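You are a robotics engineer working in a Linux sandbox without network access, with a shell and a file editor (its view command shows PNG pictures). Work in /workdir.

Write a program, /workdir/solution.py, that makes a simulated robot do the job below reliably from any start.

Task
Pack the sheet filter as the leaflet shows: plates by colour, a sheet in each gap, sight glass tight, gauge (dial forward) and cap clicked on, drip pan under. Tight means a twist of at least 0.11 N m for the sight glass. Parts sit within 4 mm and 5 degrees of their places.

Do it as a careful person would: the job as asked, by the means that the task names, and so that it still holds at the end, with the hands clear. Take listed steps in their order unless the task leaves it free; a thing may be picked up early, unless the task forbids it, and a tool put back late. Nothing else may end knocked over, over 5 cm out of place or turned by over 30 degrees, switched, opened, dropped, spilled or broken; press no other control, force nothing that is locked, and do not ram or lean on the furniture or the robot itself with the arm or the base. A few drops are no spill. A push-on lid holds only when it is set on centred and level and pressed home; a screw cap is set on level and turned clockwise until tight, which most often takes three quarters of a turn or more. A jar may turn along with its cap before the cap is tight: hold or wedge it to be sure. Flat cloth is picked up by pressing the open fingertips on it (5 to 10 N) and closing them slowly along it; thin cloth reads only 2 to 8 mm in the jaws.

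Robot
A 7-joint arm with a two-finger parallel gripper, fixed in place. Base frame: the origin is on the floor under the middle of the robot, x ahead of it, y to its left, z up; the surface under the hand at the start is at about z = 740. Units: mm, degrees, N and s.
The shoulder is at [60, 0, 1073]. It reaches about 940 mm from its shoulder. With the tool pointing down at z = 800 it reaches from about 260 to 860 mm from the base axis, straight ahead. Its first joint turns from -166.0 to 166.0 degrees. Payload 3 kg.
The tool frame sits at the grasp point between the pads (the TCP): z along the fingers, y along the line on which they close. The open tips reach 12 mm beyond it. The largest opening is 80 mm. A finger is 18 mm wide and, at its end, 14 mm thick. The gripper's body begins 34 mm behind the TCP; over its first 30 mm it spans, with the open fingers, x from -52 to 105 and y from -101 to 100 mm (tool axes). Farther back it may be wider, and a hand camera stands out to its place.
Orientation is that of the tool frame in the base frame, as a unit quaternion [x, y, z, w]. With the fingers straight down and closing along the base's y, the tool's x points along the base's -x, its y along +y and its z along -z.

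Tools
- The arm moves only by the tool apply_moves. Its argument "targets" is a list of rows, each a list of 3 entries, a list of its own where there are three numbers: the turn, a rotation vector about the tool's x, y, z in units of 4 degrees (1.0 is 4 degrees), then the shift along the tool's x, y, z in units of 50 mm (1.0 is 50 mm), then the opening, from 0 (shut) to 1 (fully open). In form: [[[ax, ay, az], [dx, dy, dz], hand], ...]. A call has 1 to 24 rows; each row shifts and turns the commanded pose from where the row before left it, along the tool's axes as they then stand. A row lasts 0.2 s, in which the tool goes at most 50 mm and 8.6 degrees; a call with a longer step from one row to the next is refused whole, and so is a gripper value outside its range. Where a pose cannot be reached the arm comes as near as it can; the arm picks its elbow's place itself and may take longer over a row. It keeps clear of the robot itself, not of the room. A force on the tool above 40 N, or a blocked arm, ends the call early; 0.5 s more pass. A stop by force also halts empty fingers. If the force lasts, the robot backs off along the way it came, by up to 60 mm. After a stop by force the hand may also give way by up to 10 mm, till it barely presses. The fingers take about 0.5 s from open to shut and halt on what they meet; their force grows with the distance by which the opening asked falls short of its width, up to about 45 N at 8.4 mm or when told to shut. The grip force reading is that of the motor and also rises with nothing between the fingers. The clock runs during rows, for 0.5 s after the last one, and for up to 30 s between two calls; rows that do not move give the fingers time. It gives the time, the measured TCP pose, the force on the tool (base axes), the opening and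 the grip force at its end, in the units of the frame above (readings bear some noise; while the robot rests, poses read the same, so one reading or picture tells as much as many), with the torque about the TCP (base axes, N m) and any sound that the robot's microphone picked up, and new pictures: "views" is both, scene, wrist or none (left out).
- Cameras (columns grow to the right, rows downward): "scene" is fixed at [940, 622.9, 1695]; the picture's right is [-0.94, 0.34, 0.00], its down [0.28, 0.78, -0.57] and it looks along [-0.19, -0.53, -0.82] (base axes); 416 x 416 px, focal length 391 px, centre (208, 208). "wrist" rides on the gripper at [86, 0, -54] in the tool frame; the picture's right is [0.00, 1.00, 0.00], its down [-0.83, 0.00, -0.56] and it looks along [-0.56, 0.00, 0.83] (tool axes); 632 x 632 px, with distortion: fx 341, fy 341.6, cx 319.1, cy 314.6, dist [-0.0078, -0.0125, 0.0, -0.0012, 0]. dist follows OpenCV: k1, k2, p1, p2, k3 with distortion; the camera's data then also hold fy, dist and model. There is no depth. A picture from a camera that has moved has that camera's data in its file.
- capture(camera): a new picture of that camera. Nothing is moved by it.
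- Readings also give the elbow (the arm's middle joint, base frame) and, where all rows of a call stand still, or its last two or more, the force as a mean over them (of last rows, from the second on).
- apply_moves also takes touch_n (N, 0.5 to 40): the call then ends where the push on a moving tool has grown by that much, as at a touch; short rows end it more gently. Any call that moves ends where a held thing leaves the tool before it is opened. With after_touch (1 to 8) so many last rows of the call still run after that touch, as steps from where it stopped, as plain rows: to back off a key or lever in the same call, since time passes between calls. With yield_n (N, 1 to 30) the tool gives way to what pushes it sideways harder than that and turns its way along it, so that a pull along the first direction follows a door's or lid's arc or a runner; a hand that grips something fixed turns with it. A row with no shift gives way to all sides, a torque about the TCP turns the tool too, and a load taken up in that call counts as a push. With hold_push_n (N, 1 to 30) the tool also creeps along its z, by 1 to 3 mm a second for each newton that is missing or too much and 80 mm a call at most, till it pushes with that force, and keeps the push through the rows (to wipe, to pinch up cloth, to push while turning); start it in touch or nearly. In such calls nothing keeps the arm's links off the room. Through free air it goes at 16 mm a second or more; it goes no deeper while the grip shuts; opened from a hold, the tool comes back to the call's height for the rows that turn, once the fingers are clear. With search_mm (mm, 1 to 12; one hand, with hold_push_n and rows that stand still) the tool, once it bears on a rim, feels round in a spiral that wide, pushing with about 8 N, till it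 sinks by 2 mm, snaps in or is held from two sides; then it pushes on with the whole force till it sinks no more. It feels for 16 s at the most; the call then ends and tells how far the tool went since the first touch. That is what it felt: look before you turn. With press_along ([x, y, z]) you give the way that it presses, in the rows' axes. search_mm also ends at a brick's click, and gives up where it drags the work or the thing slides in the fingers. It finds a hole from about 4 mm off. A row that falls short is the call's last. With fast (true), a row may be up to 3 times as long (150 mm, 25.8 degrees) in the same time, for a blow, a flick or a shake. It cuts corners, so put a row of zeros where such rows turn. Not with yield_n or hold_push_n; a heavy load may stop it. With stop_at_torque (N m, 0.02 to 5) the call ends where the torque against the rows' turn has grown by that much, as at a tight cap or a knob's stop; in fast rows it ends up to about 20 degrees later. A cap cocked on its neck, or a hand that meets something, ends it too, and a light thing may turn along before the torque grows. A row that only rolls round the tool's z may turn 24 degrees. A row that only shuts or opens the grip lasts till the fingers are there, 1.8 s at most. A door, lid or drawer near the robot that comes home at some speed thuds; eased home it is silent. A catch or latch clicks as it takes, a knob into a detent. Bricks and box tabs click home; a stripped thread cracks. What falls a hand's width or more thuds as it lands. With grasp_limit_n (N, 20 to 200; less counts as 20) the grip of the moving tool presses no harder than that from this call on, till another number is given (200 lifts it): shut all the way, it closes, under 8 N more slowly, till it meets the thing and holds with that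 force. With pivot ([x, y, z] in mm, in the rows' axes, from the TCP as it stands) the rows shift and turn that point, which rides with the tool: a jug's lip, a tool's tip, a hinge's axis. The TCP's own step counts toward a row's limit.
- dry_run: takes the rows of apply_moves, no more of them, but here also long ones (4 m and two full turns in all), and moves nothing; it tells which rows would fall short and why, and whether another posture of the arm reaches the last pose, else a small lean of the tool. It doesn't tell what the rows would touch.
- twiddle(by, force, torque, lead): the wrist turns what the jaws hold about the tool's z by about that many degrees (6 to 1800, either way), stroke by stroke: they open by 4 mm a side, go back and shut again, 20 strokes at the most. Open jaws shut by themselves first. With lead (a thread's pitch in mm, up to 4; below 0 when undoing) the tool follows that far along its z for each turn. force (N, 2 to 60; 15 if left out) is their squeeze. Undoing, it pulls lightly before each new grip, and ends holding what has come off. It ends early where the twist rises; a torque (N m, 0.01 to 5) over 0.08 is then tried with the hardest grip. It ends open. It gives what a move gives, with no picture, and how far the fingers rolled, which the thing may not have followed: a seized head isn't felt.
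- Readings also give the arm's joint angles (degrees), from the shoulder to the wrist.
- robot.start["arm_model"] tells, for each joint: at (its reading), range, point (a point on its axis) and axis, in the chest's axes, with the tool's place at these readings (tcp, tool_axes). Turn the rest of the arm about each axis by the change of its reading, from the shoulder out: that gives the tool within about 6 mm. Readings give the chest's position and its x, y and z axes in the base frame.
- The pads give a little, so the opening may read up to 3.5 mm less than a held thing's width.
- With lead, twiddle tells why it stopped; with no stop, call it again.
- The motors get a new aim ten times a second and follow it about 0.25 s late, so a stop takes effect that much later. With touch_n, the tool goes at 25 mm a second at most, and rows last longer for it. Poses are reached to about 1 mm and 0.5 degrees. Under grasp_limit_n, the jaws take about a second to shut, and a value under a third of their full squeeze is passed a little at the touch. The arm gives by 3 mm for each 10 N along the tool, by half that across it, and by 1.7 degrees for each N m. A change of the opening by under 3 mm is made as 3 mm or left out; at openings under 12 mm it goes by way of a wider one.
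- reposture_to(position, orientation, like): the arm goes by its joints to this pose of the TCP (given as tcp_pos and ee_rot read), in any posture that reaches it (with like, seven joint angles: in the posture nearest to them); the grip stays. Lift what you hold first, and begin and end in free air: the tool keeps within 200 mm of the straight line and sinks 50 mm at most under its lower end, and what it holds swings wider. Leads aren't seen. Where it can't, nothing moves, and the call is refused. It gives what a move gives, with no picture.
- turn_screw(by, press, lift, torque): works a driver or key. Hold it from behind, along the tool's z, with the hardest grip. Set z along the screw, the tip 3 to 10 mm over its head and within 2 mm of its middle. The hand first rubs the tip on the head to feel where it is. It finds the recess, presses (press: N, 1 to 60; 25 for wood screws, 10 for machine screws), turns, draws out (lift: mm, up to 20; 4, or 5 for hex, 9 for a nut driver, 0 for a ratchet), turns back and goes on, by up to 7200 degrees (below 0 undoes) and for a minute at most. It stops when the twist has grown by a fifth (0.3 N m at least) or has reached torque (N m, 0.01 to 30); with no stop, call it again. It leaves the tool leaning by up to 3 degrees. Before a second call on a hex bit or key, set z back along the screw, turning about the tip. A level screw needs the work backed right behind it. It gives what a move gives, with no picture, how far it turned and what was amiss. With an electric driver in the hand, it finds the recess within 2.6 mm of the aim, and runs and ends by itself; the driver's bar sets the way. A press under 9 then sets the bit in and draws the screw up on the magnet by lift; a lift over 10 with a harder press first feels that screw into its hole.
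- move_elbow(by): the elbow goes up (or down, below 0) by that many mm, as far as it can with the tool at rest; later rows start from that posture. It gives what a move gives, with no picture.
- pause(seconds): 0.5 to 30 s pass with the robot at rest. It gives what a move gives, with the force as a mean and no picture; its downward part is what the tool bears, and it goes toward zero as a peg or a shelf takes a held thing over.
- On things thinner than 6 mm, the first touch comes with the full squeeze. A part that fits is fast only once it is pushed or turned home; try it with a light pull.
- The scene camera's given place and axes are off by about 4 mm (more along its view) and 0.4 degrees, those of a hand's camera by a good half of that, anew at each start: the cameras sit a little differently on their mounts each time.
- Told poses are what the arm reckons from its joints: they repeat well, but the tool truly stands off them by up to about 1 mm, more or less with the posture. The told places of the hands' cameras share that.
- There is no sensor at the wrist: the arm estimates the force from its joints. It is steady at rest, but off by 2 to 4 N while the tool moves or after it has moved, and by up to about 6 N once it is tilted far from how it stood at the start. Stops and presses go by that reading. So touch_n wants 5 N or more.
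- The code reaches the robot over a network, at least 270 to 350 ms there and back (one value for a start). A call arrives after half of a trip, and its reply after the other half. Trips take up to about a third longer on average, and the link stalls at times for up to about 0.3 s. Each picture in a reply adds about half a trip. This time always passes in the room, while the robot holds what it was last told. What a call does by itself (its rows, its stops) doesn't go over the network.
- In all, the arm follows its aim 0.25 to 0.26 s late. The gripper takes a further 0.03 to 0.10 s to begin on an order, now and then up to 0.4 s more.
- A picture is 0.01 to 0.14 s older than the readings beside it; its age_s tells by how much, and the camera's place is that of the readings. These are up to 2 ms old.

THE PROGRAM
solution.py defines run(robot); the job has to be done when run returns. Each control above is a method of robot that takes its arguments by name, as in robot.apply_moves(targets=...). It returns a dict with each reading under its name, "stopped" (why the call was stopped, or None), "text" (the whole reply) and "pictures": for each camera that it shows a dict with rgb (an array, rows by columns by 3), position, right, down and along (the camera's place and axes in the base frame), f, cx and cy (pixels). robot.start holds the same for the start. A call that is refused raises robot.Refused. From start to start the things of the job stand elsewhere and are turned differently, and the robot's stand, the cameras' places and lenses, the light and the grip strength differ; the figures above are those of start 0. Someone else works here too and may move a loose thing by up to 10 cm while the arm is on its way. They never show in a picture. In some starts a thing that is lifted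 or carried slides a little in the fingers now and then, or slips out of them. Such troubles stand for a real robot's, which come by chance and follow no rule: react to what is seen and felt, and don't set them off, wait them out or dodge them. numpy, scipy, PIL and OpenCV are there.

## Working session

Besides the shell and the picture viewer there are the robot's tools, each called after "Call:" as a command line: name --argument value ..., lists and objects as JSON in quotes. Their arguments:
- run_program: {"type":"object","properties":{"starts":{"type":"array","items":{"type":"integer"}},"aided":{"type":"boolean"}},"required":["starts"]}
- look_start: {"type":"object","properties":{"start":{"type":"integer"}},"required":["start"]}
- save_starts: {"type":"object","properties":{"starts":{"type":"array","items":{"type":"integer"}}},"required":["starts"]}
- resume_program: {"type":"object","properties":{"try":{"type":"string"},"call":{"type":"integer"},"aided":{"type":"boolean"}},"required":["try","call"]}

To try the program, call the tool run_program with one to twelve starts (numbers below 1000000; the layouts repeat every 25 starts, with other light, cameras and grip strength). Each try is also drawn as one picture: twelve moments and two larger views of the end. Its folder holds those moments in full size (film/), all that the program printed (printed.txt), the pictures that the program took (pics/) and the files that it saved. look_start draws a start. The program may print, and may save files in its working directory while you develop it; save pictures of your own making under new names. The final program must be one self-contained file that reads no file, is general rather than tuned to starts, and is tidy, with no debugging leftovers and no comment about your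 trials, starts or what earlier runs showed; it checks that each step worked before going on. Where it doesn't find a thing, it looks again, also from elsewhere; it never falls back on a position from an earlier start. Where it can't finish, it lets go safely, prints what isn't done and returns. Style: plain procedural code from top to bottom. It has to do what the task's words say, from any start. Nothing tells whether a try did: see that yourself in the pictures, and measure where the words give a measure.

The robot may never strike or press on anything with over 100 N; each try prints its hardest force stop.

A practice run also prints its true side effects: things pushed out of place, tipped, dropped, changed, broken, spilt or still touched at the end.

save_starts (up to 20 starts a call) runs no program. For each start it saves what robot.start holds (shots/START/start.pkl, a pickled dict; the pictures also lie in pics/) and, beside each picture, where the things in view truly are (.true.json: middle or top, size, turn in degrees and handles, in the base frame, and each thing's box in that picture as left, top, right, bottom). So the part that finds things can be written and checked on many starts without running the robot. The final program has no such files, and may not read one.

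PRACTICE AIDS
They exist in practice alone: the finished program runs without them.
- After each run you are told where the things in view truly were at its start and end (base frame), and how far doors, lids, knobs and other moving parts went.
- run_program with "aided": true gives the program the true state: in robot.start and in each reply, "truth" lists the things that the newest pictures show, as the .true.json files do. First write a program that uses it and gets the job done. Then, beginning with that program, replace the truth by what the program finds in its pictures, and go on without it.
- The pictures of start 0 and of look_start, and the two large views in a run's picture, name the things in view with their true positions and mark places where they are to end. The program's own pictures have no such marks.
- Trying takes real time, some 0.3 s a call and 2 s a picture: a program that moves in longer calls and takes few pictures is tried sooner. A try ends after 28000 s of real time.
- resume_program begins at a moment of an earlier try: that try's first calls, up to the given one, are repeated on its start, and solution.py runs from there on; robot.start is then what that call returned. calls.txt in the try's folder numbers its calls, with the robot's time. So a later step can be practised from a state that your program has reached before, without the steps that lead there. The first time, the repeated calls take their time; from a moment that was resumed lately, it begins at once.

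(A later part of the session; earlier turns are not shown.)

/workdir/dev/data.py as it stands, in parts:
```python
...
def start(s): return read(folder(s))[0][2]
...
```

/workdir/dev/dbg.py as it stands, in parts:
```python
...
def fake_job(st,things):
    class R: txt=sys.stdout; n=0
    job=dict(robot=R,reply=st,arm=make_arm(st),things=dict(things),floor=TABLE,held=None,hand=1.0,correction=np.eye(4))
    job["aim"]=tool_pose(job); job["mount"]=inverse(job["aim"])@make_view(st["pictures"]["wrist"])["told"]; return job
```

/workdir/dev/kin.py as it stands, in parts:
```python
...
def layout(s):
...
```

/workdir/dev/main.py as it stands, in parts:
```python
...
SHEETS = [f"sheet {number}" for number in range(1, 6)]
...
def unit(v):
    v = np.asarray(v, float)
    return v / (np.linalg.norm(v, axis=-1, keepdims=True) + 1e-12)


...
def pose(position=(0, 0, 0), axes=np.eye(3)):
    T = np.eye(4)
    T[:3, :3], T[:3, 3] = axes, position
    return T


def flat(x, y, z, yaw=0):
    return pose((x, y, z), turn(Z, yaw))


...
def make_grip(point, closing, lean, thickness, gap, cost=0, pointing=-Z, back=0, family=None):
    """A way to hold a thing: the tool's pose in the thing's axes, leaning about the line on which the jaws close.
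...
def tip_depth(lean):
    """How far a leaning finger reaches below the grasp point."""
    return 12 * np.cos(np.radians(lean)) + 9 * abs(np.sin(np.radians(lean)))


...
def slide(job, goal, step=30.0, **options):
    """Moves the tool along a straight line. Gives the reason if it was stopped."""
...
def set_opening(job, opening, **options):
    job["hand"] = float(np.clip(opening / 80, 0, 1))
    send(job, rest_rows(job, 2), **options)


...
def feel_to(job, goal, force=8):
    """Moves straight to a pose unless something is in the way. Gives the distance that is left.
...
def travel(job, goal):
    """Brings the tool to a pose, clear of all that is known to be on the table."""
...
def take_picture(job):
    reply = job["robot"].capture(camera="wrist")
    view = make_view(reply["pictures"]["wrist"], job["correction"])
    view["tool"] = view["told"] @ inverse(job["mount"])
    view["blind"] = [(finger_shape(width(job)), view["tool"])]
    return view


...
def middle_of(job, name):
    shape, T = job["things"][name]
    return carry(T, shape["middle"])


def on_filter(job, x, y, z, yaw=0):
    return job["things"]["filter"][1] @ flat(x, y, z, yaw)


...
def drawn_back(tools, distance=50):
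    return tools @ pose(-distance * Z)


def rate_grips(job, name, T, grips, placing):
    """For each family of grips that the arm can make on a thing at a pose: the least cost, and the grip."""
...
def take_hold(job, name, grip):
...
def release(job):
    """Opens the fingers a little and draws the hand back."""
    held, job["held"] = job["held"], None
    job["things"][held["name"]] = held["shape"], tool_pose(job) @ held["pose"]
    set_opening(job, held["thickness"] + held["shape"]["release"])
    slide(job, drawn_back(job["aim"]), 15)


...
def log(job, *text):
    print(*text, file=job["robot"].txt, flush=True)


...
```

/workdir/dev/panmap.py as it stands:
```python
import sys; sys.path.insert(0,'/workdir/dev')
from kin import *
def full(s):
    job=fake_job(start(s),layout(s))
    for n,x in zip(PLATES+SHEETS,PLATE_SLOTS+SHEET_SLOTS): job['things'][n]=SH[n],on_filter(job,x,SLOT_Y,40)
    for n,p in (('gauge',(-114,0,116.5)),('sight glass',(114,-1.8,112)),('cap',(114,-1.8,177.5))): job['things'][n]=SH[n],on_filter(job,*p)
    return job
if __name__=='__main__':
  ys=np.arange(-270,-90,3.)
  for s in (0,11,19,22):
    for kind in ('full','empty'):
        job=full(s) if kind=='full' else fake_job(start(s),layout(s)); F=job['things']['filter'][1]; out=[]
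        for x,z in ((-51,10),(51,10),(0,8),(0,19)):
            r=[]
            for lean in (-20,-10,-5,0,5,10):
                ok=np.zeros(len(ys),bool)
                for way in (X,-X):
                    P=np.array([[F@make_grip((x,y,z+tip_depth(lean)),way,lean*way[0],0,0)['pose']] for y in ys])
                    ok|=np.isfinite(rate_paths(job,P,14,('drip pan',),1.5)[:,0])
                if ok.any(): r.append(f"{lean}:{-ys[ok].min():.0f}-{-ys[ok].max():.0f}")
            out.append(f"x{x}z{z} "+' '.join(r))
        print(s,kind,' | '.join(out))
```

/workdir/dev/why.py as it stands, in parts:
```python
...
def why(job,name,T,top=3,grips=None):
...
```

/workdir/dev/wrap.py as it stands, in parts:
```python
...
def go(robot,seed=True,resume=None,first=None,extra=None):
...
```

```bash
cd /workdir; cat > solution.py <<'E'
import sys; sys.path.insert(0,'/workdir/dev')
from wrap import *
from main import *
S=int(os.getcwd().split('start')[-1].split('_')[0])
def extra(job):
    if S==0:
        real_fit(job,'gauge'); real_fit(job,'sight glass')
    if S==14:
        B,T=job['things']['board']
        B.update(grips=[make_grip((0,y,2+tip_depth(lean)),way,lean,55.6,16) for y in (-95,-40,35,60,92) for way in (X,-X) for lean in range(-45,46,15)],lift=30,release=14)
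        c,g=min(rate_grips(job,'board',T,B['grips'],False).values(),key=lambda p:p[0]); log(job,c,g)
        take_hold(job,'board',g)
        d=-40*unit((middle_of(job,'gauge')-job['arm']['point'][0])*(1,1,0))
        print(feel_to(job,pose(d)@job['aim'],20),job['reply']['ft_force'])
        release(job); take_picture(job)
    if S==2:
        B,T=job['things']['sheet holder']; s=np.sign(T[:3,0]@on_filter(job,0,0,0)[:3,0])
        G=[make_grip((s*(96+9+6),0,14+tip_depth(l)),w,l,0,0) for w in (Y,-Y) for l in (-30,-15,0,15,30)]
        B.update(lift=30); c,g=min(rate_grips(job,'sheet holder',T,G,False).values(),key=lambda p:p[0])
        set_opening(job,0); travel(job,drawn_back(T@g['pose'])); feel_to(job,T@g['pose'])
        print(feel_to(job,T@flat(-s*31,0,0)@g['pose'],20),job['reply']['ft_force']); slide(job,drawn_back(job['aim']))
def run(robot): go(robot,first='none',extra=extra)
E
cat > /tmp/a.py <<'E'
import sys; sys.path.insert(0,'/workdir/dev')
from why import *
job=fake_job(start(2),layout(2)); B,T=job['things']['sheet holder']; s=np.sign(T[:3,0]@on_filter(job,0,0,0)[:3,0])
G=[make_grip((s*(96+9+6),0,14+tip_depth(l)),w,l,0,0) for w in (Y,-Y) for l in (-30,-15,0,15,30)]
why(job,'sheet holder',T,3,G)
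for n in SHEETS: job['things'].pop(n)
why(job,'sheet holder',T,3,G)
E
python3 /tmp/a.py
```

```text
   sheet holder reach 8 clear 1
      8.0 sheet 1 tilt 30 lean 30 [111.   0.  29.] q4 144
      -3.7 sheet 1 tilt 0 lean 0 [111.   0.  26.] q4 150
      -6.0 sheet 2 tilt 0 lean 0 [111.   0.  26.] q4 150
   sheet holder reach 8 clear 8
      14.7 floor tilt 30 lean 30 [111.   0.  29.] q4 144
      14.7 floor tilt 30 lean 30 [111.   0.  29.] q4 144
      14.4 floor tilt 15 lean 15 [111.   0.  28.] q4 146
```

Call:
run_program --starts '[0,2,14]' --aided true

```text
start 0: the program ran to its end; ended at 206 s after 94 calls; force stops 0; side effects: none; picture: runs/022_start0/film.png
truly, at the start (base frame, mm): inlet plate middle [532.0, -252.0, 813.0], turned 98.0 degrees; outlet plate middle [518.0, -153.0, 813.0], turned 98.0 degrees; inlet plate middle [525.0, -203.0, 813.0], turned 98.0 degrees; outlet plate middle [510.0, -104.0, 813.0], turned 98.0 degrees; filter sheet middle [809.0, -257.0, 810.0], turned 77.0 degrees; filter sheet middle [818.0, -220.0, 810.0], turned 77.0 degrees; filter sheet middle [826.0, -183.0, 810.0], turned 77.0 degrees; filter sheet middle [834.0, -146.0, 810.0], turned 77.0 degrees; filter sheet middle [842.0, -109.0, 810.0], turned 77.0 degrees; drip pan middle [791.0, 313.0, 755.0], turned 76.0 degrees; pressure gauge middle [838.0, 453.0, 790.0], turned 76.0 degrees; sight glass middle [775.0, 454.0, 763.0], turned 151.0 degrees; vent cap middle [695.0, 489.0, 757.0], turned 76.0 degrees; leaflet middle [450.0, 321.0, 873.0], turned 92.0 degrees; oak stave middle [652.0, 581.0, 800.0], turned 90.0 degrees
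truly, at the end (base frame, mm): outlet plate middle [518.0, -153.0, 813.0], turned 98.0 degrees; inlet plate middle [525.0, -203.0, 813.0], turned 98.0 degrees; outlet plate middle [510.0, -104.0, 813.0], turned 98.0 degrees; filter sheet middle [809.0, -257.0, 810.0], turned 77.0 degrees; filter sheet middle [818.0, -220.0, 810.0], turned 77.0 degrees; filter sheet middle [826.0, -183.0, 810.0], turned 77.0 degrees; filter sheet middle [834.0, -146.0, 810.0], turned 77.0 degrees; filter sheet middle [842.0, -109.0, 810.0], turned 77.0 degrees; drip pan middle [791.0, 313.0, 755.0], turned 76.0 degrees; pressure gauge middle [623.0, -34.0, 751.0], turned -61.0 degrees; sight glass middle [774.0, 454.0, 763.0], turned 151.0 degrees; vent cap middle [695.0, 489.0, 757.0], turned 75.0 degrees; plate holder middle [521.0, -178.0, 753.0], turned 98.0 degrees; sheet holder middle [826.0, -183.0, 757.0], turned 77.0 degrees; leaflet middle [437.0, 319.0, 873.0], turned 90.0 degrees
Stopped: there is no way to hold the gauge. Not done: first red plate, second red plate, first blue plate, second blue plate, sheet 1, sheet 2, sheet 3, sheet 4, sheet 5, gauge, sight glass, cap, drip pan.
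119

start 2: the program ran to its end; ended at 129 s after 45 calls; force stops 0; side effects: none; picture: runs/022_start2/film.png
truly, at the start (base frame, mm): inlet plate middle [793.0, 357.0, 813.0], turned -90.0 degrees; outlet plate middle [794.0, 257.0, 813.0], turned -90.0 degrees; inlet plate middle [793.0, 307.0, 813.0], turned -90.0 degrees; outlet plate middle [794.0, 207.0, 813.0], turned -90.0 degrees; filter sheet middle [496.0, 279.0, 810.0], turned -98.0 degrees; filter sheet middle [491.0, 242.0, 810.0], turned -98.0 degrees; filter sheet middle [486.0, 204.0, 810.0], turned -98.0 degrees; filter sheet middle [481.0, 166.0, 810.0], turned -98.0 degrees; filter sheet middle [476.0, 129.0, 810.0], turned -98.0 degrees; drip pan middle [636.0, -99.0, 755.0], turned -95.0 degrees; pressure gauge middle [607.0, -215.0, 790.0], turned -108.0 degrees; sight glass middle [701.0, -240.0, 764.0], turned -13.0 degrees; vent cap middle [747.0, -261.0, 757.0], turned -108.0 degrees; sheet holder middle [486.0, 204.0, 757.0], turned -98.0 degrees
truly, at the end (base frame, mm): inlet plate middle [793.0, 357.0, 813.0], turned -90.0 degrees; outlet plate middle [794.0, 257.0, 813.0], turned -90.0 degrees; inlet plate middle [793.0, 307.0, 813.0], turned -90.0 degrees; outlet plate middle [794.0, 207.0, 813.0], turned -90.0 degrees; filter sheet middle [494.0, 262.0, 810.0], turned -98.0 degrees; filter sheet middle [488.0, 225.0, 810.0], turned -98.0 degrees; filter sheet middle [483.0, 187.0, 810.0], turned -98.0 degrees; filter sheet middle [478.0, 149.0, 810.0], turned -98.0 degrees; drip pan middle [636.0, -99.0, 755.0], turned -95.0 degrees; pressure gauge middle [607.0, -215.0, 790.0], turned -108.0 degrees; sight glass middle [701.0, -240.0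, 764.0], turned -13.0 degrees; vent cap middle [747.0, -261.0, 757.0], turned -108.0 degrees; sheet holder middle [488.0, 225.0, 757.0], turned -98.0 degrees; plate holder middle [793.0, 282.0, 753.0], turned -90.0 degrees; fittings board middle [676.0, -237.0, 752.0], turned -108.0 degrees
0.0 [-1.8, -0.5, 1.9]
The filter is packed.
97

start 14: the program ran to its end; ended at 16 s after 10 calls; force stops 0; side effects: none; picture: runs/022_start14/film.png
truly, at the start (base frame, mm): inlet plate middle [223.0, -420.0, 813.0], turned 30.0 degrees; outlet plate middle [309.0, -370.0, 813.0], turned 30.0 degrees; inlet plate middle [266.0, -395.0, 813.0], turned 30.0 degrees; outlet plate middle [353.0, -345.0, 813.0], turned 30.0 degrees; filter sheet middle [430.0, -619.0, 810.0], turned 46.0 degrees; filter sheet middle [456.0, -592.0, 810.0], turned 46.0 degrees; filter sheet middle [483.0, -564.0, 810.0], turned 46.0 degrees; filter sheet middle [509.0, -537.0, 810.0], turned 46.0 degrees; filter sheet middle [535.0, -509.0, 810.0], turned 46.0 degrees; drip pan middle [756.0, -258.0, 755.0], turned 10.0 degrees; pressure gauge middle [946.0, -122.0, 759.0], turned -128.0 degrees; sight glass middle [890.0, -96.0, 787.0], turned 44.0 degrees; vent cap middle [845.0, -32.0, 757.0], turned 74.0 degrees; plate holder middle [288.0, -383.0, 753.0], turned 30.0 degrees
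truly, at the end (base frame, mm): inlet plate middle [223.0, -420.0, 813.0], turned 30.0 degrees; outlet plate middle [309.0, -370.0, 813.0], turned 30.0 degrees; inlet plate middle [266.0, -395.0, 813.0], turned 30.0 degrees; outlet plate middle [353.0, -345.0, 813.0], turned 30.0 degrees; filter sheet middle [430.0, -619.0, 810.0], turned 46.0 degrees; filter sheet middle [456.0, -592.0, 810.0], turned 46.0 degrees; filter sheet middle [483.0, -564.0, 810.0], turned 46.0 degrees; filter sheet middle [509.0, -537.0, 810.0], turned 46.0 degrees; filter sheet middle [535.0, -509.0, 810.0], turned 46.0 degrees; drip pan middle [756.0, -258.0, 755.0], turned 10.0 degrees; pressure gauge middle [906.0, -116.0, 759.0], turned -128.0 degrees; sight glass middle [850.0, -90.0, 787.0], turned 44.0 degrees; vent cap middle [805.0, -26.0, 757.0], turned 74.0 degrees; fittings board middle [854.0, -93.0, 752.0], turned 44.0 degrees; oak stave middle [872.0, 91.0, 800.0], turned 45.0 degrees; oak stave middle [928.0, 35.0, 800.0], turned 45.0 degrees
0.0 [1.5, -0.7, -0.9]
The filter is packed.
9
```

```bash
cd /workdir; sed -n '/^plan gauge/,$p' runs/022_start0/log.txt | head -34 | sed -E 's/mean force: [^]]*]//; s/stopped in row/STOP/; s/the commanded pose.*//' | cut -c1-200
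```

```text
plan gauge: direct 216 best 216 of 49 here 2 there 254
  [6] 18.7 apply n2  [807.4, 408.8, 882.9] F [0.5, -0.4, -0.7] w 64.0 0.1 q [27, 58, 2, 67, 33, 27, -54] 
  [7] 22.4 repos n0  [791.8, 434.3, 840.4] F [1.6, -0.4, -0.4] w 64.0 0.0 q [42, 66, -14, 74, 16, -12, 55]
  [8] capture wrist
confirm1 gauge moved [2.  0.1] colour 0.91 0.73 [ 368.6 -147.4   12.1] yaw -14.1 tilt 0.3
  [9] 24.3 apply n1  [805.0, 440.7, 829.2] F [0.3, -1.3, 0.1] w 64.0 0.1 q [42, 71, -15, 67, 16, -9, 56]
  [10] 26.5 apply n4 {'touch_n': 8} [829.3, 450.4, 828.5] F [0.7, -1.3, -0.4] w 64.0 0.1 q [41, 79, -18, 53, 16, -3, 58] the forearm leant on something, up to 46 N hardest press of base, trunk or arm 
  [11] 27.7 apply n1  [811.4, 443.4, 822.9] F [0.0, -1.0, -1.5] w 64.0 0.1 q [42, 74, -16, 63, 16, -7, 56] the forearm leant on something, up to 17 N hardest press of base, trunk or arm so far: 45 N s
  [12] 29.7 apply n3 {'touch_n': 8} [828.5, 450.4, 822.9] F [0.4, -2.9, -2.6] w 64.0 0.4 q [41, 79, -19, 52, 17, -3, 58] the forearm leant on something, up to 47 N hardest press of base, trunk or arm 
  [13] 30.8 apply n1  [815.4, 445.2, 819.6] F [0.5, 0.0, 0.0] w 64.0 0.1 q [42, 75, -17, 60, 17, -6, 56] the forearm leant on something, up to 23 N hardest press of base, trunk or arm so far: 46 N sto
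  [14] 32.4 apply n2 {'touch_n': 8} [828.7, 451.4, 819.9] F [0.8, -1.1, 0.1] w 64.0 0.1 q [41, 80, -19, 51, 17, -2, 58] the forearm leant on something, up to 34 N hardest press of base, trunk or arm s
  [15] 33.9 apply n2  [828.9, 450.6, 819.5] F [1.3, -2.0, 3.3] w 47.0 45.2 q [41, 80, -19, 51, 17, -2, 58]  the forearm leant on something, up to 34 N hardest press of base, trunk or arm so far: 46 N 
  [16] 35.3 apply n3  [827.2, 449.4, 855.8] F [0.6, -1.3, -1.4] w 47.0 44.2 q [42, 73, -18, 59, 17, -2, 56] the forearm leant on something, up to 19 N hardest press of base, trunk or arm so far: 46 N 
  [17] 36.7 repos n0  [839.2, 459.5, 932.2] F [1.2, -1.6, -1.7] w 47.0 44.3 q [42, 68, -17, 59, 17, -2, 56] hardest press of base, trunk or arm so far: 46 N stops so far: 2
   refused reposture_to it found no way there; nothing moved
  [18] 39.6 repos n0  [842.0, 109.6, 958.2] F [0.9, 0.8, -0.4] w 47.0 43.8 q [16, 38, -7, 92, 55, 15, -8] hardest press of base, trunk or arm so far: 46 N stops so far: 2
  [19] 42.3 repos n0  [687.7, -35.8, 1015.0] F [0.9, 0.3, -1.2] w 47.0 44.1 q [-5, 9, -2, 125, 94, 34, -73] hardest press of base, trunk or arm so far: 46 N stops so far: 2
  [20] 43.5 repos n0  [680.4, -34.6, 960.8] F [0.0, -1.3, -1.1] w 46.9 44.2 q [-5, 14, -2, 125, 95, 34, -74] hardest press of base, trunk or arm so far: 46 N stops so far: 2
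  [21] capture wrist
in hand gauge 0.41 [6.1 0.2 7.6] [ 0.  -0.4 -0. ]
  [22] 45.9 apply n1  [679.7, -41.2, 967.7] F [1.0, -1.1, -0.4] w 46.9 44.3 q [-6, 13, -3, 125, 93, 36, -72] hardest press of base, trunk or arm so far: 46 N stops so far: 2
  [23] 47.5 apply n3  [680.0, -41.1, 937.6] F [1.6, -1.8, -1.3] w 46.9 44.8 q [-6, 17, -2, 124, 97, 36, -77] hardest press of base, trunk or arm so far: 46 N stops so far: 2
  [24] 57.8 apply n20 {'hold_push_n': 28, 'press_along': [0.49521917237992763, -0.6295683035030565, 0.5986666205256652], 'search_mm': 4} [681.4, -46.6, 922.4] F [1.2, -1.6, -1.7] w 46.6 42.0 q [-6, 19
no snap at -0.5
  [25] 60.7 apply n10 {'hold_push_n': 30, 'press_along': [0.5008012395971307, -0.6352415464973882, 0.5879339214755203]} [681.1, -47.8, 922.0] F [-5.6, -0.9, 31.3] w 46.6 42.1 q [-7, 19, -3, 123, 100, 
  [26] 63.2 apply n8 {'hold_push_n': 1, 'press_along': [0.5083544617401015, -0.646591183810146, 0.568766720411739]} [681.4, -46.9, 922.4] F [1.6, -1.3, 1.4] w 46.6 41.7 q [-7, 19, -2, 123, 99, 37, -80
  [27] 64.7 apply n3 {'touch_n': 6} [681.2, -47.0, 929.5] F [1.4, -0.7, -1.8] w 46.6 42.4 q [-6, 18, -3, 124, 98, 37, -79] hardest press of base, trunk or arm so far: 46 N stops so far: 2
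  [28] 66.0 apply n2  [680.3, -41.5, 967.1] F [1.4, -0.3, -1.0] w 46.6 42.6 q [-6, 14, -3, 125, 93, 35, -72] hardest press of base, trunk or arm so far: 46 N stops so far: 2
  [29] capture wrist
in hand gauge 0.47 [ 1.9 -0.  -1.5] [ -0.  -12.3  -0. ]
  [30] 68.8 apply n2  [682.5, -39.7, 967.2] F [1.1, -0.1, -3.6] w 46.6 42.4 q [-6, 16, -5, 120, 72, 43, -55] hardest press of base, trunk or arm so far: 46 N stops so far: 2
  [31] 70.3 apply n3  [682.7, -39.2, 937.2] F [0.4, -0.8, -1.0] w 46.6 42.4 q [-6, 19, -4, 120, 75, 42, -59] hardest press of base, trunk or arm so far: 46 N stops so far: 2
  [32] 84.2 apply n20 {'hold_push_n': 28, 'press_along': [0.35629554831692406, -0.6294585157847887, 0.6905327357595369], 'search_mm': 4} [684.7, -36.0, 921.8] F [0.4, 0.3, 1.1] w 46.1 40.3 q [-8, 21, 
no snap at -0.3
```

```bash
cd /workdir/dev; wc -l src/*.py; cat src/a_geometry.py src/b_shapes.py src/c_arm.py
```

```text
  132 src/a_geometry.py
  135 src/b_shapes.py
  130 src/c_arm.py
  130 src/d_motion.py
   63 src/e_pictures.py
   94 src/f_fitting.py
  156 src/g_search.py
  102 src/h_survey.py
   72 src/i_grips.py
  171 src/j_handling.py
  156 src/k_steps.py
   19 src/z_dev.py
 1360 total
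"""Packs the sheet filter in the order of its leaflet.

Every thing has a model made of convex solids. A thing is found by its colours,
and its pose is then refined by fitting the model's edges to the hand camera's
pictures. The same models keep the arm clear of the things on the table.

Units are mm, degrees and N. A pose is a 4 x 4 matrix in the base frame. The
filter's own x runs from its inlet to its outlet, and its front faces -y.
"""
import cv2
import numpy as np
from scipy.spatial import ConvexHull
from scipy.spatial.transform import Rotation

X, Y, Z = np.eye(3)
TABLE = 740.0
COLOURS = ["green", "red", "blue", "grey", "white", "black", "yellow", "brass", "pale", "brown", "wood"]
PLATES = ["first red plate", "second red plate", "first blue plate", "second blue plate"]
SHEETS = [f"sheet {number}" for number in range(1, 6)]
PLATE_SLOTS, SHEET_SLOTS, SLOT_Y = (-39, 13, -13, 39), (-52, -26, 0, 26, 52), -1.6
PAN_ENTRY, PAN_HOME, PUSH_GAP = -178.0, -20.5, 5.0


class Trouble(Exception):
    """A step that did not work."""


# ---------------------------------------------------------------- geometry

def unit(v):
    v = np.asarray(v, float)
    return v / (np.linalg.norm(v, axis=-1, keepdims=True) + 1e-12)


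def turn(axis, degrees):
    return Rotation.from_rotvec(unit(axis) * degrees, degrees=True).as_matrix()


def rotation_vector(axes):
    return Rotation.from_matrix(axes).as_rotvec(degrees=True)


def pose(position=(0, 0, 0), axes=np.eye(3)):
    T = np.eye(4)
    T[:3, :3], T[:3, 3] = axes, position
    return T


def flat(x, y, z, yaw=0):
    return pose((x, y, z), turn(Z, yaw))


def inverse(T):
    return pose(-T[:3, :3].T @ T[:3, 3], T[:3, :3].T)


def carry(T, points):
    return np.asarray(points, float) @ T[:3, :3].T + T[:3, 3]


def raised(T, height):
    return pose(height * Z) @ T


def yaw_of(T):
    return np.degrees(np.arctan2(T[1, 0], T[0, 0]))


def angle_between(a, b):
    return np.degrees(np.arccos(np.clip(unit(a) @ unit(b), -1, 1)))


def apart(A, B):
    """Distance and angle between two poses."""
    return (np.linalg.norm(A[:3, 3] - B[:3, 3]),
            np.linalg.norm(rotation_vector(A[:3, :3].T @ B[:3, :3])))


def between(A, B, share):
    swing = rotation_vector(A[:3, :3].T @ B[:3, :3])
    return pose(A[:3, 3] + share * (B[:3, 3] - A[:3, 3]),
                A[:3, :3] @ turn(swing, share * np.linalg.norm(swing)))


def box(x0, x1, y0, y1, z0, z1):
    return np.array([(x, y, z) for x in (x0, x1) for y in (y0, y1) for z in (z0, z1)], float)


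def rod(radius, start, end, sides=24):
    along = unit(np.subtract(end, start))
    across = unit(np.cross(along, X if abs(along[0]) < 0.9 else Y))
    t = np.linspace(0, 2 * np.pi, sides, endpoint=False)[:, None]
    ring = radius * (np.cos(t) * across + np.sin(t) * np.cross(along, across))
    return np.vstack([ring + start, ring + end])


def post(radius, z0, z1, x=0, y=0, sides=24):
    return rod(radius, (x, y, z0), (x, y, z1), sides)


def make_shape(solids, spacing=4.0, margin=0, fewest=1):
    """A model from (colour, corners) of convex solids: their faces, points on their edges, and coloured spots.

    With a margin, it also has spots of bare table that far round its foot."""
    dice, faces, edges, spots = np.random.default_rng(0), [], [], []
    for colour, corners in solids:
        hull = ConvexHull(corners)
        faces.append(np.unique(hull.equations.round(5), axis=0))
        for face, neighbours in enumerate(hull.neighbors):
            for i, other in enumerate(neighbours):
                n1, n2 = hull.equations[face, :3], hull.equations[other, :3]
                if other > face and n1 @ n2 < 0.9999:
                    a, b = corners[np.delete(hull.simplices[face], i)]
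                    count = max(fewest, int(np.linalg.norm(b - a) / spacing))
                    for t in (np.arange(count) + 0.5) / count:
                        edges.append([a + t * (b - a), unit(b - a), n1, n2])
        triangles = corners[hull.simplices]
        area = np.linalg.norm(np.cross(*(triangles[:, 1:] - triangles[:, :1]).transpose(1, 0, 2)), axis=1)
        for face in dice.choice(len(area), int(hull.area ** 0.4) if colour else 0, p=area / area.sum()):
            spots.append((colour, dice.dirichlet((1, 1, 1)) @ triangles[face], hull.equations[face, :3]))
    at, along, n1, n2 = dice.permutation(np.array(edges)).transpose(1, 0, 2)
    for k in np.flatnonzero(at[:, 2] < 0.1)[:len(spots) if margin else 0]:
        outward = unit((n1[k] + n2[k]) * (1, 1, 0))
        spots.append(("wood", at[k] + margin * outward, unit(outward + Z)))
    spots = [(colour, spot, normal) for colour, spot, normal in spots if spot[2] + normal[2] > 0
             and all((f[:, :3] @ (spot + 0.05 * normal) + f[:, 3]).max() > 0 for f in faces)]
    corners = np.vstack([corners for _, corners in solids])
    middle = (corners.min(0) + corners.max(0)) / 2
    return dict(solids=solids, faces=faces, at=at, along=along, n1=n1, n2=n2, corners=corners, middle=middle,
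                radius=np.linalg.norm(corners - middle, axis=1).max(),
                colours=np.array([COLOURS.index(spot[0]) for spot in spots], int),
                spots=np.array([spot[1] for spot in spots]), normals=np.array([spot[2] for spot in spots]))

# ---------------------------------------------------------------- the things

def filter_solids():
    solids = []
    for s in (-1, 1):
        solids += [("green", np.vstack([box(s * 55.2, s * 79, -80, 80, 0, 141),
                                        box(s * 58.1, s * 77.4, -77.1, 77.1, 141, 144.3)])),
                   ("green", box(s * 79, s * 101.2, -57.6, 57.6, 0, 5.6)),
                   (None, box(-55, 55, s * 63.2, s * 71.8, 100, 116)),
                   (None, box(-55, 55, s * 32, s * 38, 29, 40)),
                   (None, rod(9, (s * 79, 0, 92), (s * 128, 0, 92))),
                   (None, rod(4.5, (s * 128, 0, 92), (s * 146, 0, 92)))]
        solids += [(None, np.vstack([box(x - 8.2, x + 8.2, s * 63.2, s * 71.8, 116, 127),
                                     box(x - 6, x + 6, s * 66.3, s * 71.8, 127, 131.5)]))
                   for x in (-26, 0, 26)]
    return solids + [(None, box(-55, 55, 73.5, 77, 0, 12)),
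                     (None, post(11.2, 92, 128.5, x=-114)), (None, post(6, 127.5, 128.55, x=-114)),
                     (None, post(10.2, 92, 108.6, x=114)), (None, post(6.6, 108.6, 124, x=114, y=-1.8))]


def make_grip(point, closing, lean, thickness, gap, cost=0, pointing=-Z, back=0, family=None):
    """A way to hold a thing: the tool's pose in the thing's axes, leaning about the line on which the jaws close.

    The grips of one family differ only by a turn about a round thing's axis."""
    along = turn(closing, lean) @ pointing
    return dict(pose=pose(np.subtract(point, back * along), np.c_[np.cross(closing, along), closing, along]),
                thickness=thickness, opening=thickness + gap, cost=cost, family=family, lean=abs(lean))


def tip_depth(lean):
    """How far a leaning finger reaches below the grasp point."""
    return 12 * np.cos(np.radians(lean)) + 9 * abs(np.sin(np.radians(lean)))


def lying(middle, height, axis, degrees):
    """A rest in which a thing is turned about an axis, with its middle at a height above the table."""
    return pose(height * Z, turn(axis, degrees)) @ pose(np.negative(middle)), 360


def ways_round(step):
    return [turn(Z, degrees)[:, 0] for degrees in range(0, 360, step)]


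# A model's "rests" are the ways in which it may lie, each with the range of yaws that differ. Its "play" is how
# far a fit may shift and turn it, "lift" how far it is lifted clear, and "stands" how it may be set down meanwhile.
LEVEL, LOOSE = (8, 8, 0, 0, 0, 6), (6, 6, 6, 6, 6, 12)


def plate_model(colour):
    shape = make_shape([(colour, np.vstack([box(-9.85, 9.85, -59.6, 59.6, 0, 101.2),
                                            box(-6.8, 6.8, -59.6, 59.6, 101.2, 104.3)])),
                        (colour, box(-4.1, 4.1, -76, 76, 82, 93.6)),
                        (colour, box(-3.5, 3.5, -14.6, 14.6, 104.3, 126))])
    grips = [make_grip((0, 0, 106.3 + tip_depth(lean)), way, lean, 7, gap, cost)
             for way in (X, -X) for lean in range(-40, 41, 10) for gap, cost in ((23, 0), (5.5, 30))]
    return shape | dict(rests=[(pose(10 * Z), 180)], play=LEVEL, grips=grips, lift=140, stands=[], release=5.5)


def sheet_model():
    grips = [make_grip((0, y, 106.3 + tip_depth(lean)), way, lean, 4, gap,
                       cost + (0 if y * way[0] > 0 and -30 < lean < 0 else 50))
             for y in (-28, 28) for way in (X, -X) for lean in range(-40, 41, 10) for gap, cost in ((20, 0), (9, 30))]
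    return make_shape([("grey", box(-2, 2, -60, 60, 0, 120))], 6, fewest=6) | dict(
        rests=[(pose(10 * Z), 180)], play=LEVEL, grips=grips, lift=140, stands=[], release=9)


def row_model(shapes, pitch, length, height):
    """Flat things side by side in a holder, as one model."""
    places = [flat(pitch * (k - (len(shapes) - 1) / 2), 0, 10) for k in range(len(shapes))]
    solids = [(colour, carry(T, corners)) for shape, T in zip(shapes, places) for colour, corners in shape["solids"]]
    holder = make_shape([(None, box(-length / 2, length / 2, -45, 45, 0, height))], 20) | dict(holder=True)
    return make_shape(solids) | dict(rests=[(pose(), 360)], play=LEVEL, pitch=pitch,
                                     parts=[(holder, pose()), *zip(shapes, places)])


def gauge_model():
    shape = make_shape([("black", np.vstack([rod(radius, (0, -y, 52), (0, y, 52), 32)
                                             for radius, y in ((24.9, 9.4), (23.4, 10.9))])),
                        ("white", rod(22.7, (0, -11, 52), (0, -10, 52), 32)),
                        ("brass", post(4.4, 1, 13.4)), ("brass", post(8.8, 13.4, 20.8, sides=6)),
                        ("brass", post(4.6, 20.8, 28))], 3)
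    grips = [make_grip(52 * Z, way, lean, 22, 24, back=2) for way in (Y, -Y) for lean in range(-120, 121, 15)]
    grips += [make_grip(52 * Z, side * turn(Y, roll) @ X, lean, 50, 14, 10 + 0.2 * abs(roll) + 3 * back,
                        turn(Y, roll) @ -Z, back)
              for roll in range(-52, 53, 13) for side in (-1, 1) for lean in range(-140, 141, 10) for back in (2, 7, 12)]
    on_face, on_rim = [[lying(52 * Z, height, axis, s * degrees) for s in (1, -1)]
                       for height, axis, degrees in ((15, X, 90), (25, Y, 70))]
    return shape | dict(rests=[(pose(12 * Z), 360), *on_face, *on_rim], play=LOOSE, grips=grips, lift=45, release=14,
                        stands=[lying(52 * Z, 11, X, -90), lying(52 * Z, 11, X, 90)])


def glass_model():
    shape = make_shape([("grey", post(16, 0, 13)), ("grey", post(14, 13, 56.5)),
                        ("grey", post(16, 56.5, 65.3)), ("brass", post(3.8, 65.3, 78))], 3)
    grips = [make_grip(z * Z, way, lean, 32, 20, back=4, family=(z, lean)) for way in ways_round(15)
             for z, leans in ((61, range(-120, 121, 15)), (7, (-135, -120, -105, -90, -75, 75, 90, 105, 120, 135)))
             for lean in leans]
    return shape | dict(rests=[(pose(6 * Z), 1), lying(33 * Z, 21, X, 90), lying(33 * Z, 34, X, 70)], play=LOOSE,
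                        grips=grips, lift=45, release=16, stands=[(pose(), 1), lying(33 * Z, 16, X, 90)])


def cap_model():
    grips = [make_grip((2 + tip_depth(lean)) * Z, way, lean, 22, 20, 0.3 * abs(lean), family=(lean,))
             for way in ways_round(15) for lean in range(-45, 46, 15)]
    return make_shape([("yellow", np.vstack([post(10.9, 0, 17), post(9.1, 17, 19)]))], 3) | dict(
        rests=[(pose(7 * Z), 1)], play=(6, 6, 4, 0, 0, 0), grips=grips, lift=45, release=14, stands=[(pose(), 1)])


def pan_model():
    rim = np.array([(-52, -50.5), (52, -50.5), (52, 84), (43, 93), (-43, 93), (-52, 84)])
    shape = make_shape([("grey", np.array([(x, y, z) for x, y in rim for z in (0, 18.3)])),
                        ("grey", box(-12, 12, -93, -50.5, 0, 3.3)), ("black", post(8.8, 3.3, 29.3, y=-81.2))])
    grips = [make_grip((0, -81.2, 6 + tip_depth(lean)), way, lean, 18, 18)
             for way in (X, -X) for lean in (-45, -30, -20, -10, 0, 10, 20, 30, 45)]
    grips += [make_grip((x, y, 4.5 + tip_depth(lean)), way, lean, 2, 20, 12)
              for x in (-51, 51) for y in range(-35, 71, 15) for way in (X, -X) for lean in (-30, -15, -6, 0, 6, 15, 30)]
    return shape | dict(rests=[(pose(), 360)], play=LEVEL, grips=grips, lift=45, release=14, stands=[(pose(), 360)])


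FILTER = make_shape(filter_solids()) | dict(rests=[(pose(), 360)], play=(20, 20, 0, 0, 0, 10))
RED, BLUE, SHEET = plate_model("red"), plate_model("blue"), sheet_model()
PLATE_ROW, SHEET_ROW = row_model([RED, RED, BLUE, BLUE], 50, 200, 26), row_model([SHEET] * 5, 38, 192, 34)
GAUGE, GLASS, CAP, PAN = gauge_model(), glass_model(), cap_model(), pan_model()
PAN_PUSHES = [make_grip((0, -99 - PUSH_GAP, 7 + tip_depth(lean)), way, lean * way[0], 0, 0, 30)
              for way in (X, -X) for lean in (0, 4, 8, 14, 22)]
BOARD = make_shape([("pale", box(-27.8, 27.8, -104.7, 104.7, 0, 8)), ("pale", post(13.8, 8, 23.6, y=-72.1)),
                    (None, post(5.4, 22.6, 23.65, y=-72.1))], margin=8) | dict(
    rests=[(pose(), 360)], play=LEVEL, holder=True)
LEAFLET = make_shape([("grey", np.vstack([box(-210, 210, -96.5, -93, 0, 1), box(-210, 210, 55, 58, 263, 265)])),
                      (None, box(-210, 210, -94, 96.5, 0, 3))], 8, margin=15) | dict(
    rests=[(pose(), 360)], play=(20, 20, 0, 0, 0, 10))
RACK = make_shape([("brown", box(x - 14, x + 14, y - 5, y + 5, 20, 110)) for x in range(-84, 85, 42) for y in (-40, 40)]
                  + [(None, box(-112, 112, -62, 62, 0, 10)), ("pale", box(-105, 105, -20, 20, 9, 10.1))], 8) | dict(
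    rests=[(pose(), 180)], play=LEVEL)

# ---------------------------------------------------------------- the arm's model

def make_arm(start):
    """Joint axes of the arm, and spheres that cover its links, in the posture of the start."""
    told, chest = start["arm_model"], pose(start["chest position"], np.array(start["chest axes"]).T)
    point, axis = carry(chest, told["point"]), unit(np.array(told["axis"]) @ chest[:3, :3].T)
    spheres = [(2, point[2] - d * axis[2], 65) for d in (20, 100, 180)]
    spheres += [(3, point[3] + s * axis[3], 58) for s in (-45, 45)]
    spheres += [(4, point[4] - d * axis[4] + s * axis[5], r)
                for d, s, r in ((340, 0, 60), (275, 0, 60), (205, 12, 59), (145, 48, 51), (95, 72, 45), (45, 84, 45),
                                (0, 85, 48), (0, 40, 50), (0, -10, 50))]
    link, centre, radius = map(np.array, zip(*spheres))
    return dict(at=np.array(told["at"]), limits=np.array(told["range"]), point=point, axis=axis,
                cross=np.cross(axis[:, None], -np.eye(3)), link=link, centre=centre, radius=radius,
                tool=chest @ pose(told["tcp"], Rotation.from_matrix(np.array(told["tool_axes"]).T).as_matrix()))


def hand_spheres(opening):
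    """Rows of x, y, z and radius that cover the hand, in the tool frame."""
    rows = [(0, y, -53, 20) for y in np.linspace(-83, 83, 11)]
    rows += [(0, y, -80, 31) for y in np.linspace(-70, 70, 5)]
    rows += [(0, 0, z, 47) for z in (-135, -165, -195, -225)] + [(0, -68, -128, 28), (0, 88, -108, 14)]
    rows += [(-45, y, z, 8) for y in (-10, 10) for z in (-48, -60, -72)]
    rows += [(92, y, -62, 17) for y in (-4, 4)] + [(65, 0, -74, 10), (45, 0, -82, 10)]
    for side in (-1, 1):
        rows += [(x, side * (opening / 2 + y), z, 2) for x in (-7, 7) for y in (2, 7, 12) for z in (10, 2, -7)]
        rows += [(x, side * (opening / 2 + y), z, 6) for x in (-5, 5) for y, z in ((15, -16), (20, -27))]
    return np.array(rows, float)


def link_poses(arm, joints):
    """How each link has moved since the start, for postures of shape (n, 7)."""
    angle = np.radians(joints - arm["at"])[..., None, None]
    axes = np.eye(3) + np.sin(angle) * arm["cross"] + (1 - np.cos(angle)) * (arm["cross"] @ arm["cross"])
    links = np.zeros(joints.shape + (4, 4))
    links[..., :3, :3], links[..., 3, 3] = axes, 1
    links[..., :3, 3] = arm["point"] - (axes @ arm["point"][..., None])[..., 0]
    for i in range(1, 7):
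        links[:, i] = links[:, i - 1] @ links[:, i]
    return links


def tool_poses(arm, joints):
    return link_poses(arm, joints)[:, 6] @ arm["tool"]


def plain_postures(arm, targets):
    """Rough elbow-up postures for tool poses, from which to begin solving."""
    wrist = targets[:, :3, 3] - 200 * targets[:, :3, 2] - arm["point"][0]
    bearing = np.degrees(np.arctan2(wrist[:, 1], wrist[:, 0]))
    x, z = targets[:, :3, 0], targets[:, :3, 2]
    level = x - (z - Z) * (x[:, 2:] / (z[:, 2:] - 1.001))
    roll = bearing + 180 - np.degrees(np.arctan2(level[:, 1], level[:, 0]))
    middle = arm["limits"][6].mean()
    joints = np.tile([0.0, 15, 0, 100, 0, 65, 0], (len(targets), 1))
    joints[:, 0], joints[:, 6] = bearing, (roll - middle + 180) % 360 - 180 + middle
    return joints


def solve_joints(arm, targets, joints, rounds):
    """Postures for tool poses, with the elbow kept upright, and whether each pose is reached."""
    low, high = arm["limits"].T + [[7], [-7]]
    low[3] = 40
    for k in range(rounds + 1):
        links = link_poses(arm, joints)
        tool = links[:, 6] @ arm["tool"]
        shift = targets[:, :3, 3] - tool[:, :3, 3]
        twist = np.cross(tool[:, :3, :3], targets[:, :3, :3], axis=1).sum(2) / 2
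        if k == rounds:
            aligned = np.abs(tool - targets)[:, :3, :3].max((1, 2)) < 0.01
            return joints, aligned & (np.linalg.norm(shift, axis=1) < 1)
        axis = (links[..., :3, :3] @ arm["axis"][..., None])[..., 0]
        point = (links[..., :3, :3] @ arm["point"][..., None])[..., 0] + links[..., :3, 3]
        rates = np.concatenate([np.cross(axis, tool[:, None, :3, 3] - point) / 300, axis], 2)
        pull = np.zeros_like(joints)
        pull[:, 2] = -np.radians(joints[:, 2]) * (0.5 if k < rounds - 8 else 0)
        missing = np.hstack([shift / 300, twist])[..., None] - rates.mT @ pull[..., None]
        step = pull + (rates @ np.linalg.solve(rates.mT @ rates + 3e-4 * np.eye(6), missing))[..., 0]
        step *= np.minimum(1, 0.4 / (np.abs(step).max(1, keepdims=True) + 1e-9))
        joints = np.clip(joints + np.degrees(step), low, high)


def distance_to(things, points):
    """For each point, a lower bound of its distance from the things (exact enough up to 120 mm)."""
    nearest = np.full(len(points), 120.0)
    for shape, T in things:
        local = carry(inverse(T), points)
        near = np.flatnonzero(np.linalg.norm(local - shape["middle"], axis=1) < shape["radius"] + 120)
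        local = local[near]
        for (_, corners), faces in zip(shape["solids"], shape["faces"]):
            outside = np.maximum(np.maximum(corners.min(0) - local, local - corners.max(0)), 0)
            rough = np.linalg.norm(outside, axis=1)
            close = np.flatnonzero(rough < nearest[near])
            exact = (local[close] @ faces[:, :3].T + faces[:, 3]).max(1)
            nearest[near[close]] = np.minimum(nearest[near[close]],
                                              np.where(rough[close] > 0, np.maximum(rough[close], exact), exact))
    return nearest


def clearance(job, joints, opening, skip=(), load=None):
    """Room round the arm in each posture. Fingers need less of it than the hand, and the hand less than the links."""
    arm, hand = job["arm"], hand_spheres(opening)
    hand[:, 3] += np.where(hand[:, 3] > 6, 2, 0)
    if load is not None:
        hand = np.vstack([hand, np.c_[load, np.zeros(len(load))]])
    links = link_poses(arm, joints)
    tool, own = links[:, 6] @ arm["tool"], links[:, arm["link"]]
    centres = np.concatenate([(own[..., :3, :3] @ arm["centre"][..., None])[..., 0] + own[..., :3, 3],
                              hand[:, :3] @ tool[:, :3, :3].mT + tool[:, None, :3, 3]], 1)
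    things = [thing for name, thing in job["things"].items() if name not in skip]
    room = np.minimum(distance_to(things, centres.reshape(-1, 3)).reshape(centres.shape[:2]),
                      centres[..., 2] - job["floor"])
    return (room - np.r_[arm["radius"] + 3, hand[:, 3]]).min(1)


def rate_paths(job, paths, opening, skip=(), need=1.0, load=None):
    """The cost of following each list of tool poses up to each of its poses; infinite where it can't be done."""
    arm, paths = job["arm"], np.asarray(paths)
    cost, alive, joints = np.full(paths.shape[:2], np.inf), np.arange(len(paths)), plain_postures(arm, paths[:, 0])
    for k in range(paths.shape[1]):
        joints, reached = solve_joints(arm, paths[alive, k], joints, 14 if k else 30)
        alive, joints = alive[reached], joints[reached]
        room = clearance(job, joints, opening, skip, load) - need
        alive, joints, room = alive[room > 0], joints[room > 0], room[room > 0]
        to_limit = np.minimum(joints - arm["limits"][:, 0], arm["limits"][:, 1] - joints).min(1)
        strain = (np.maximum(0, 25 - to_limit) * 2 + np.maximum(0, 60 - joints[:, 3]) * 1.5
                  + np.maximum(0, 20 - np.abs(joints[:, 5])) * 2 + np.abs(joints[:, 4]) * 0.1)
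        cost[alive, k] = strain + 40 / (1 + room / 3)
    return np.maximum.accumulate(cost, 1)
```

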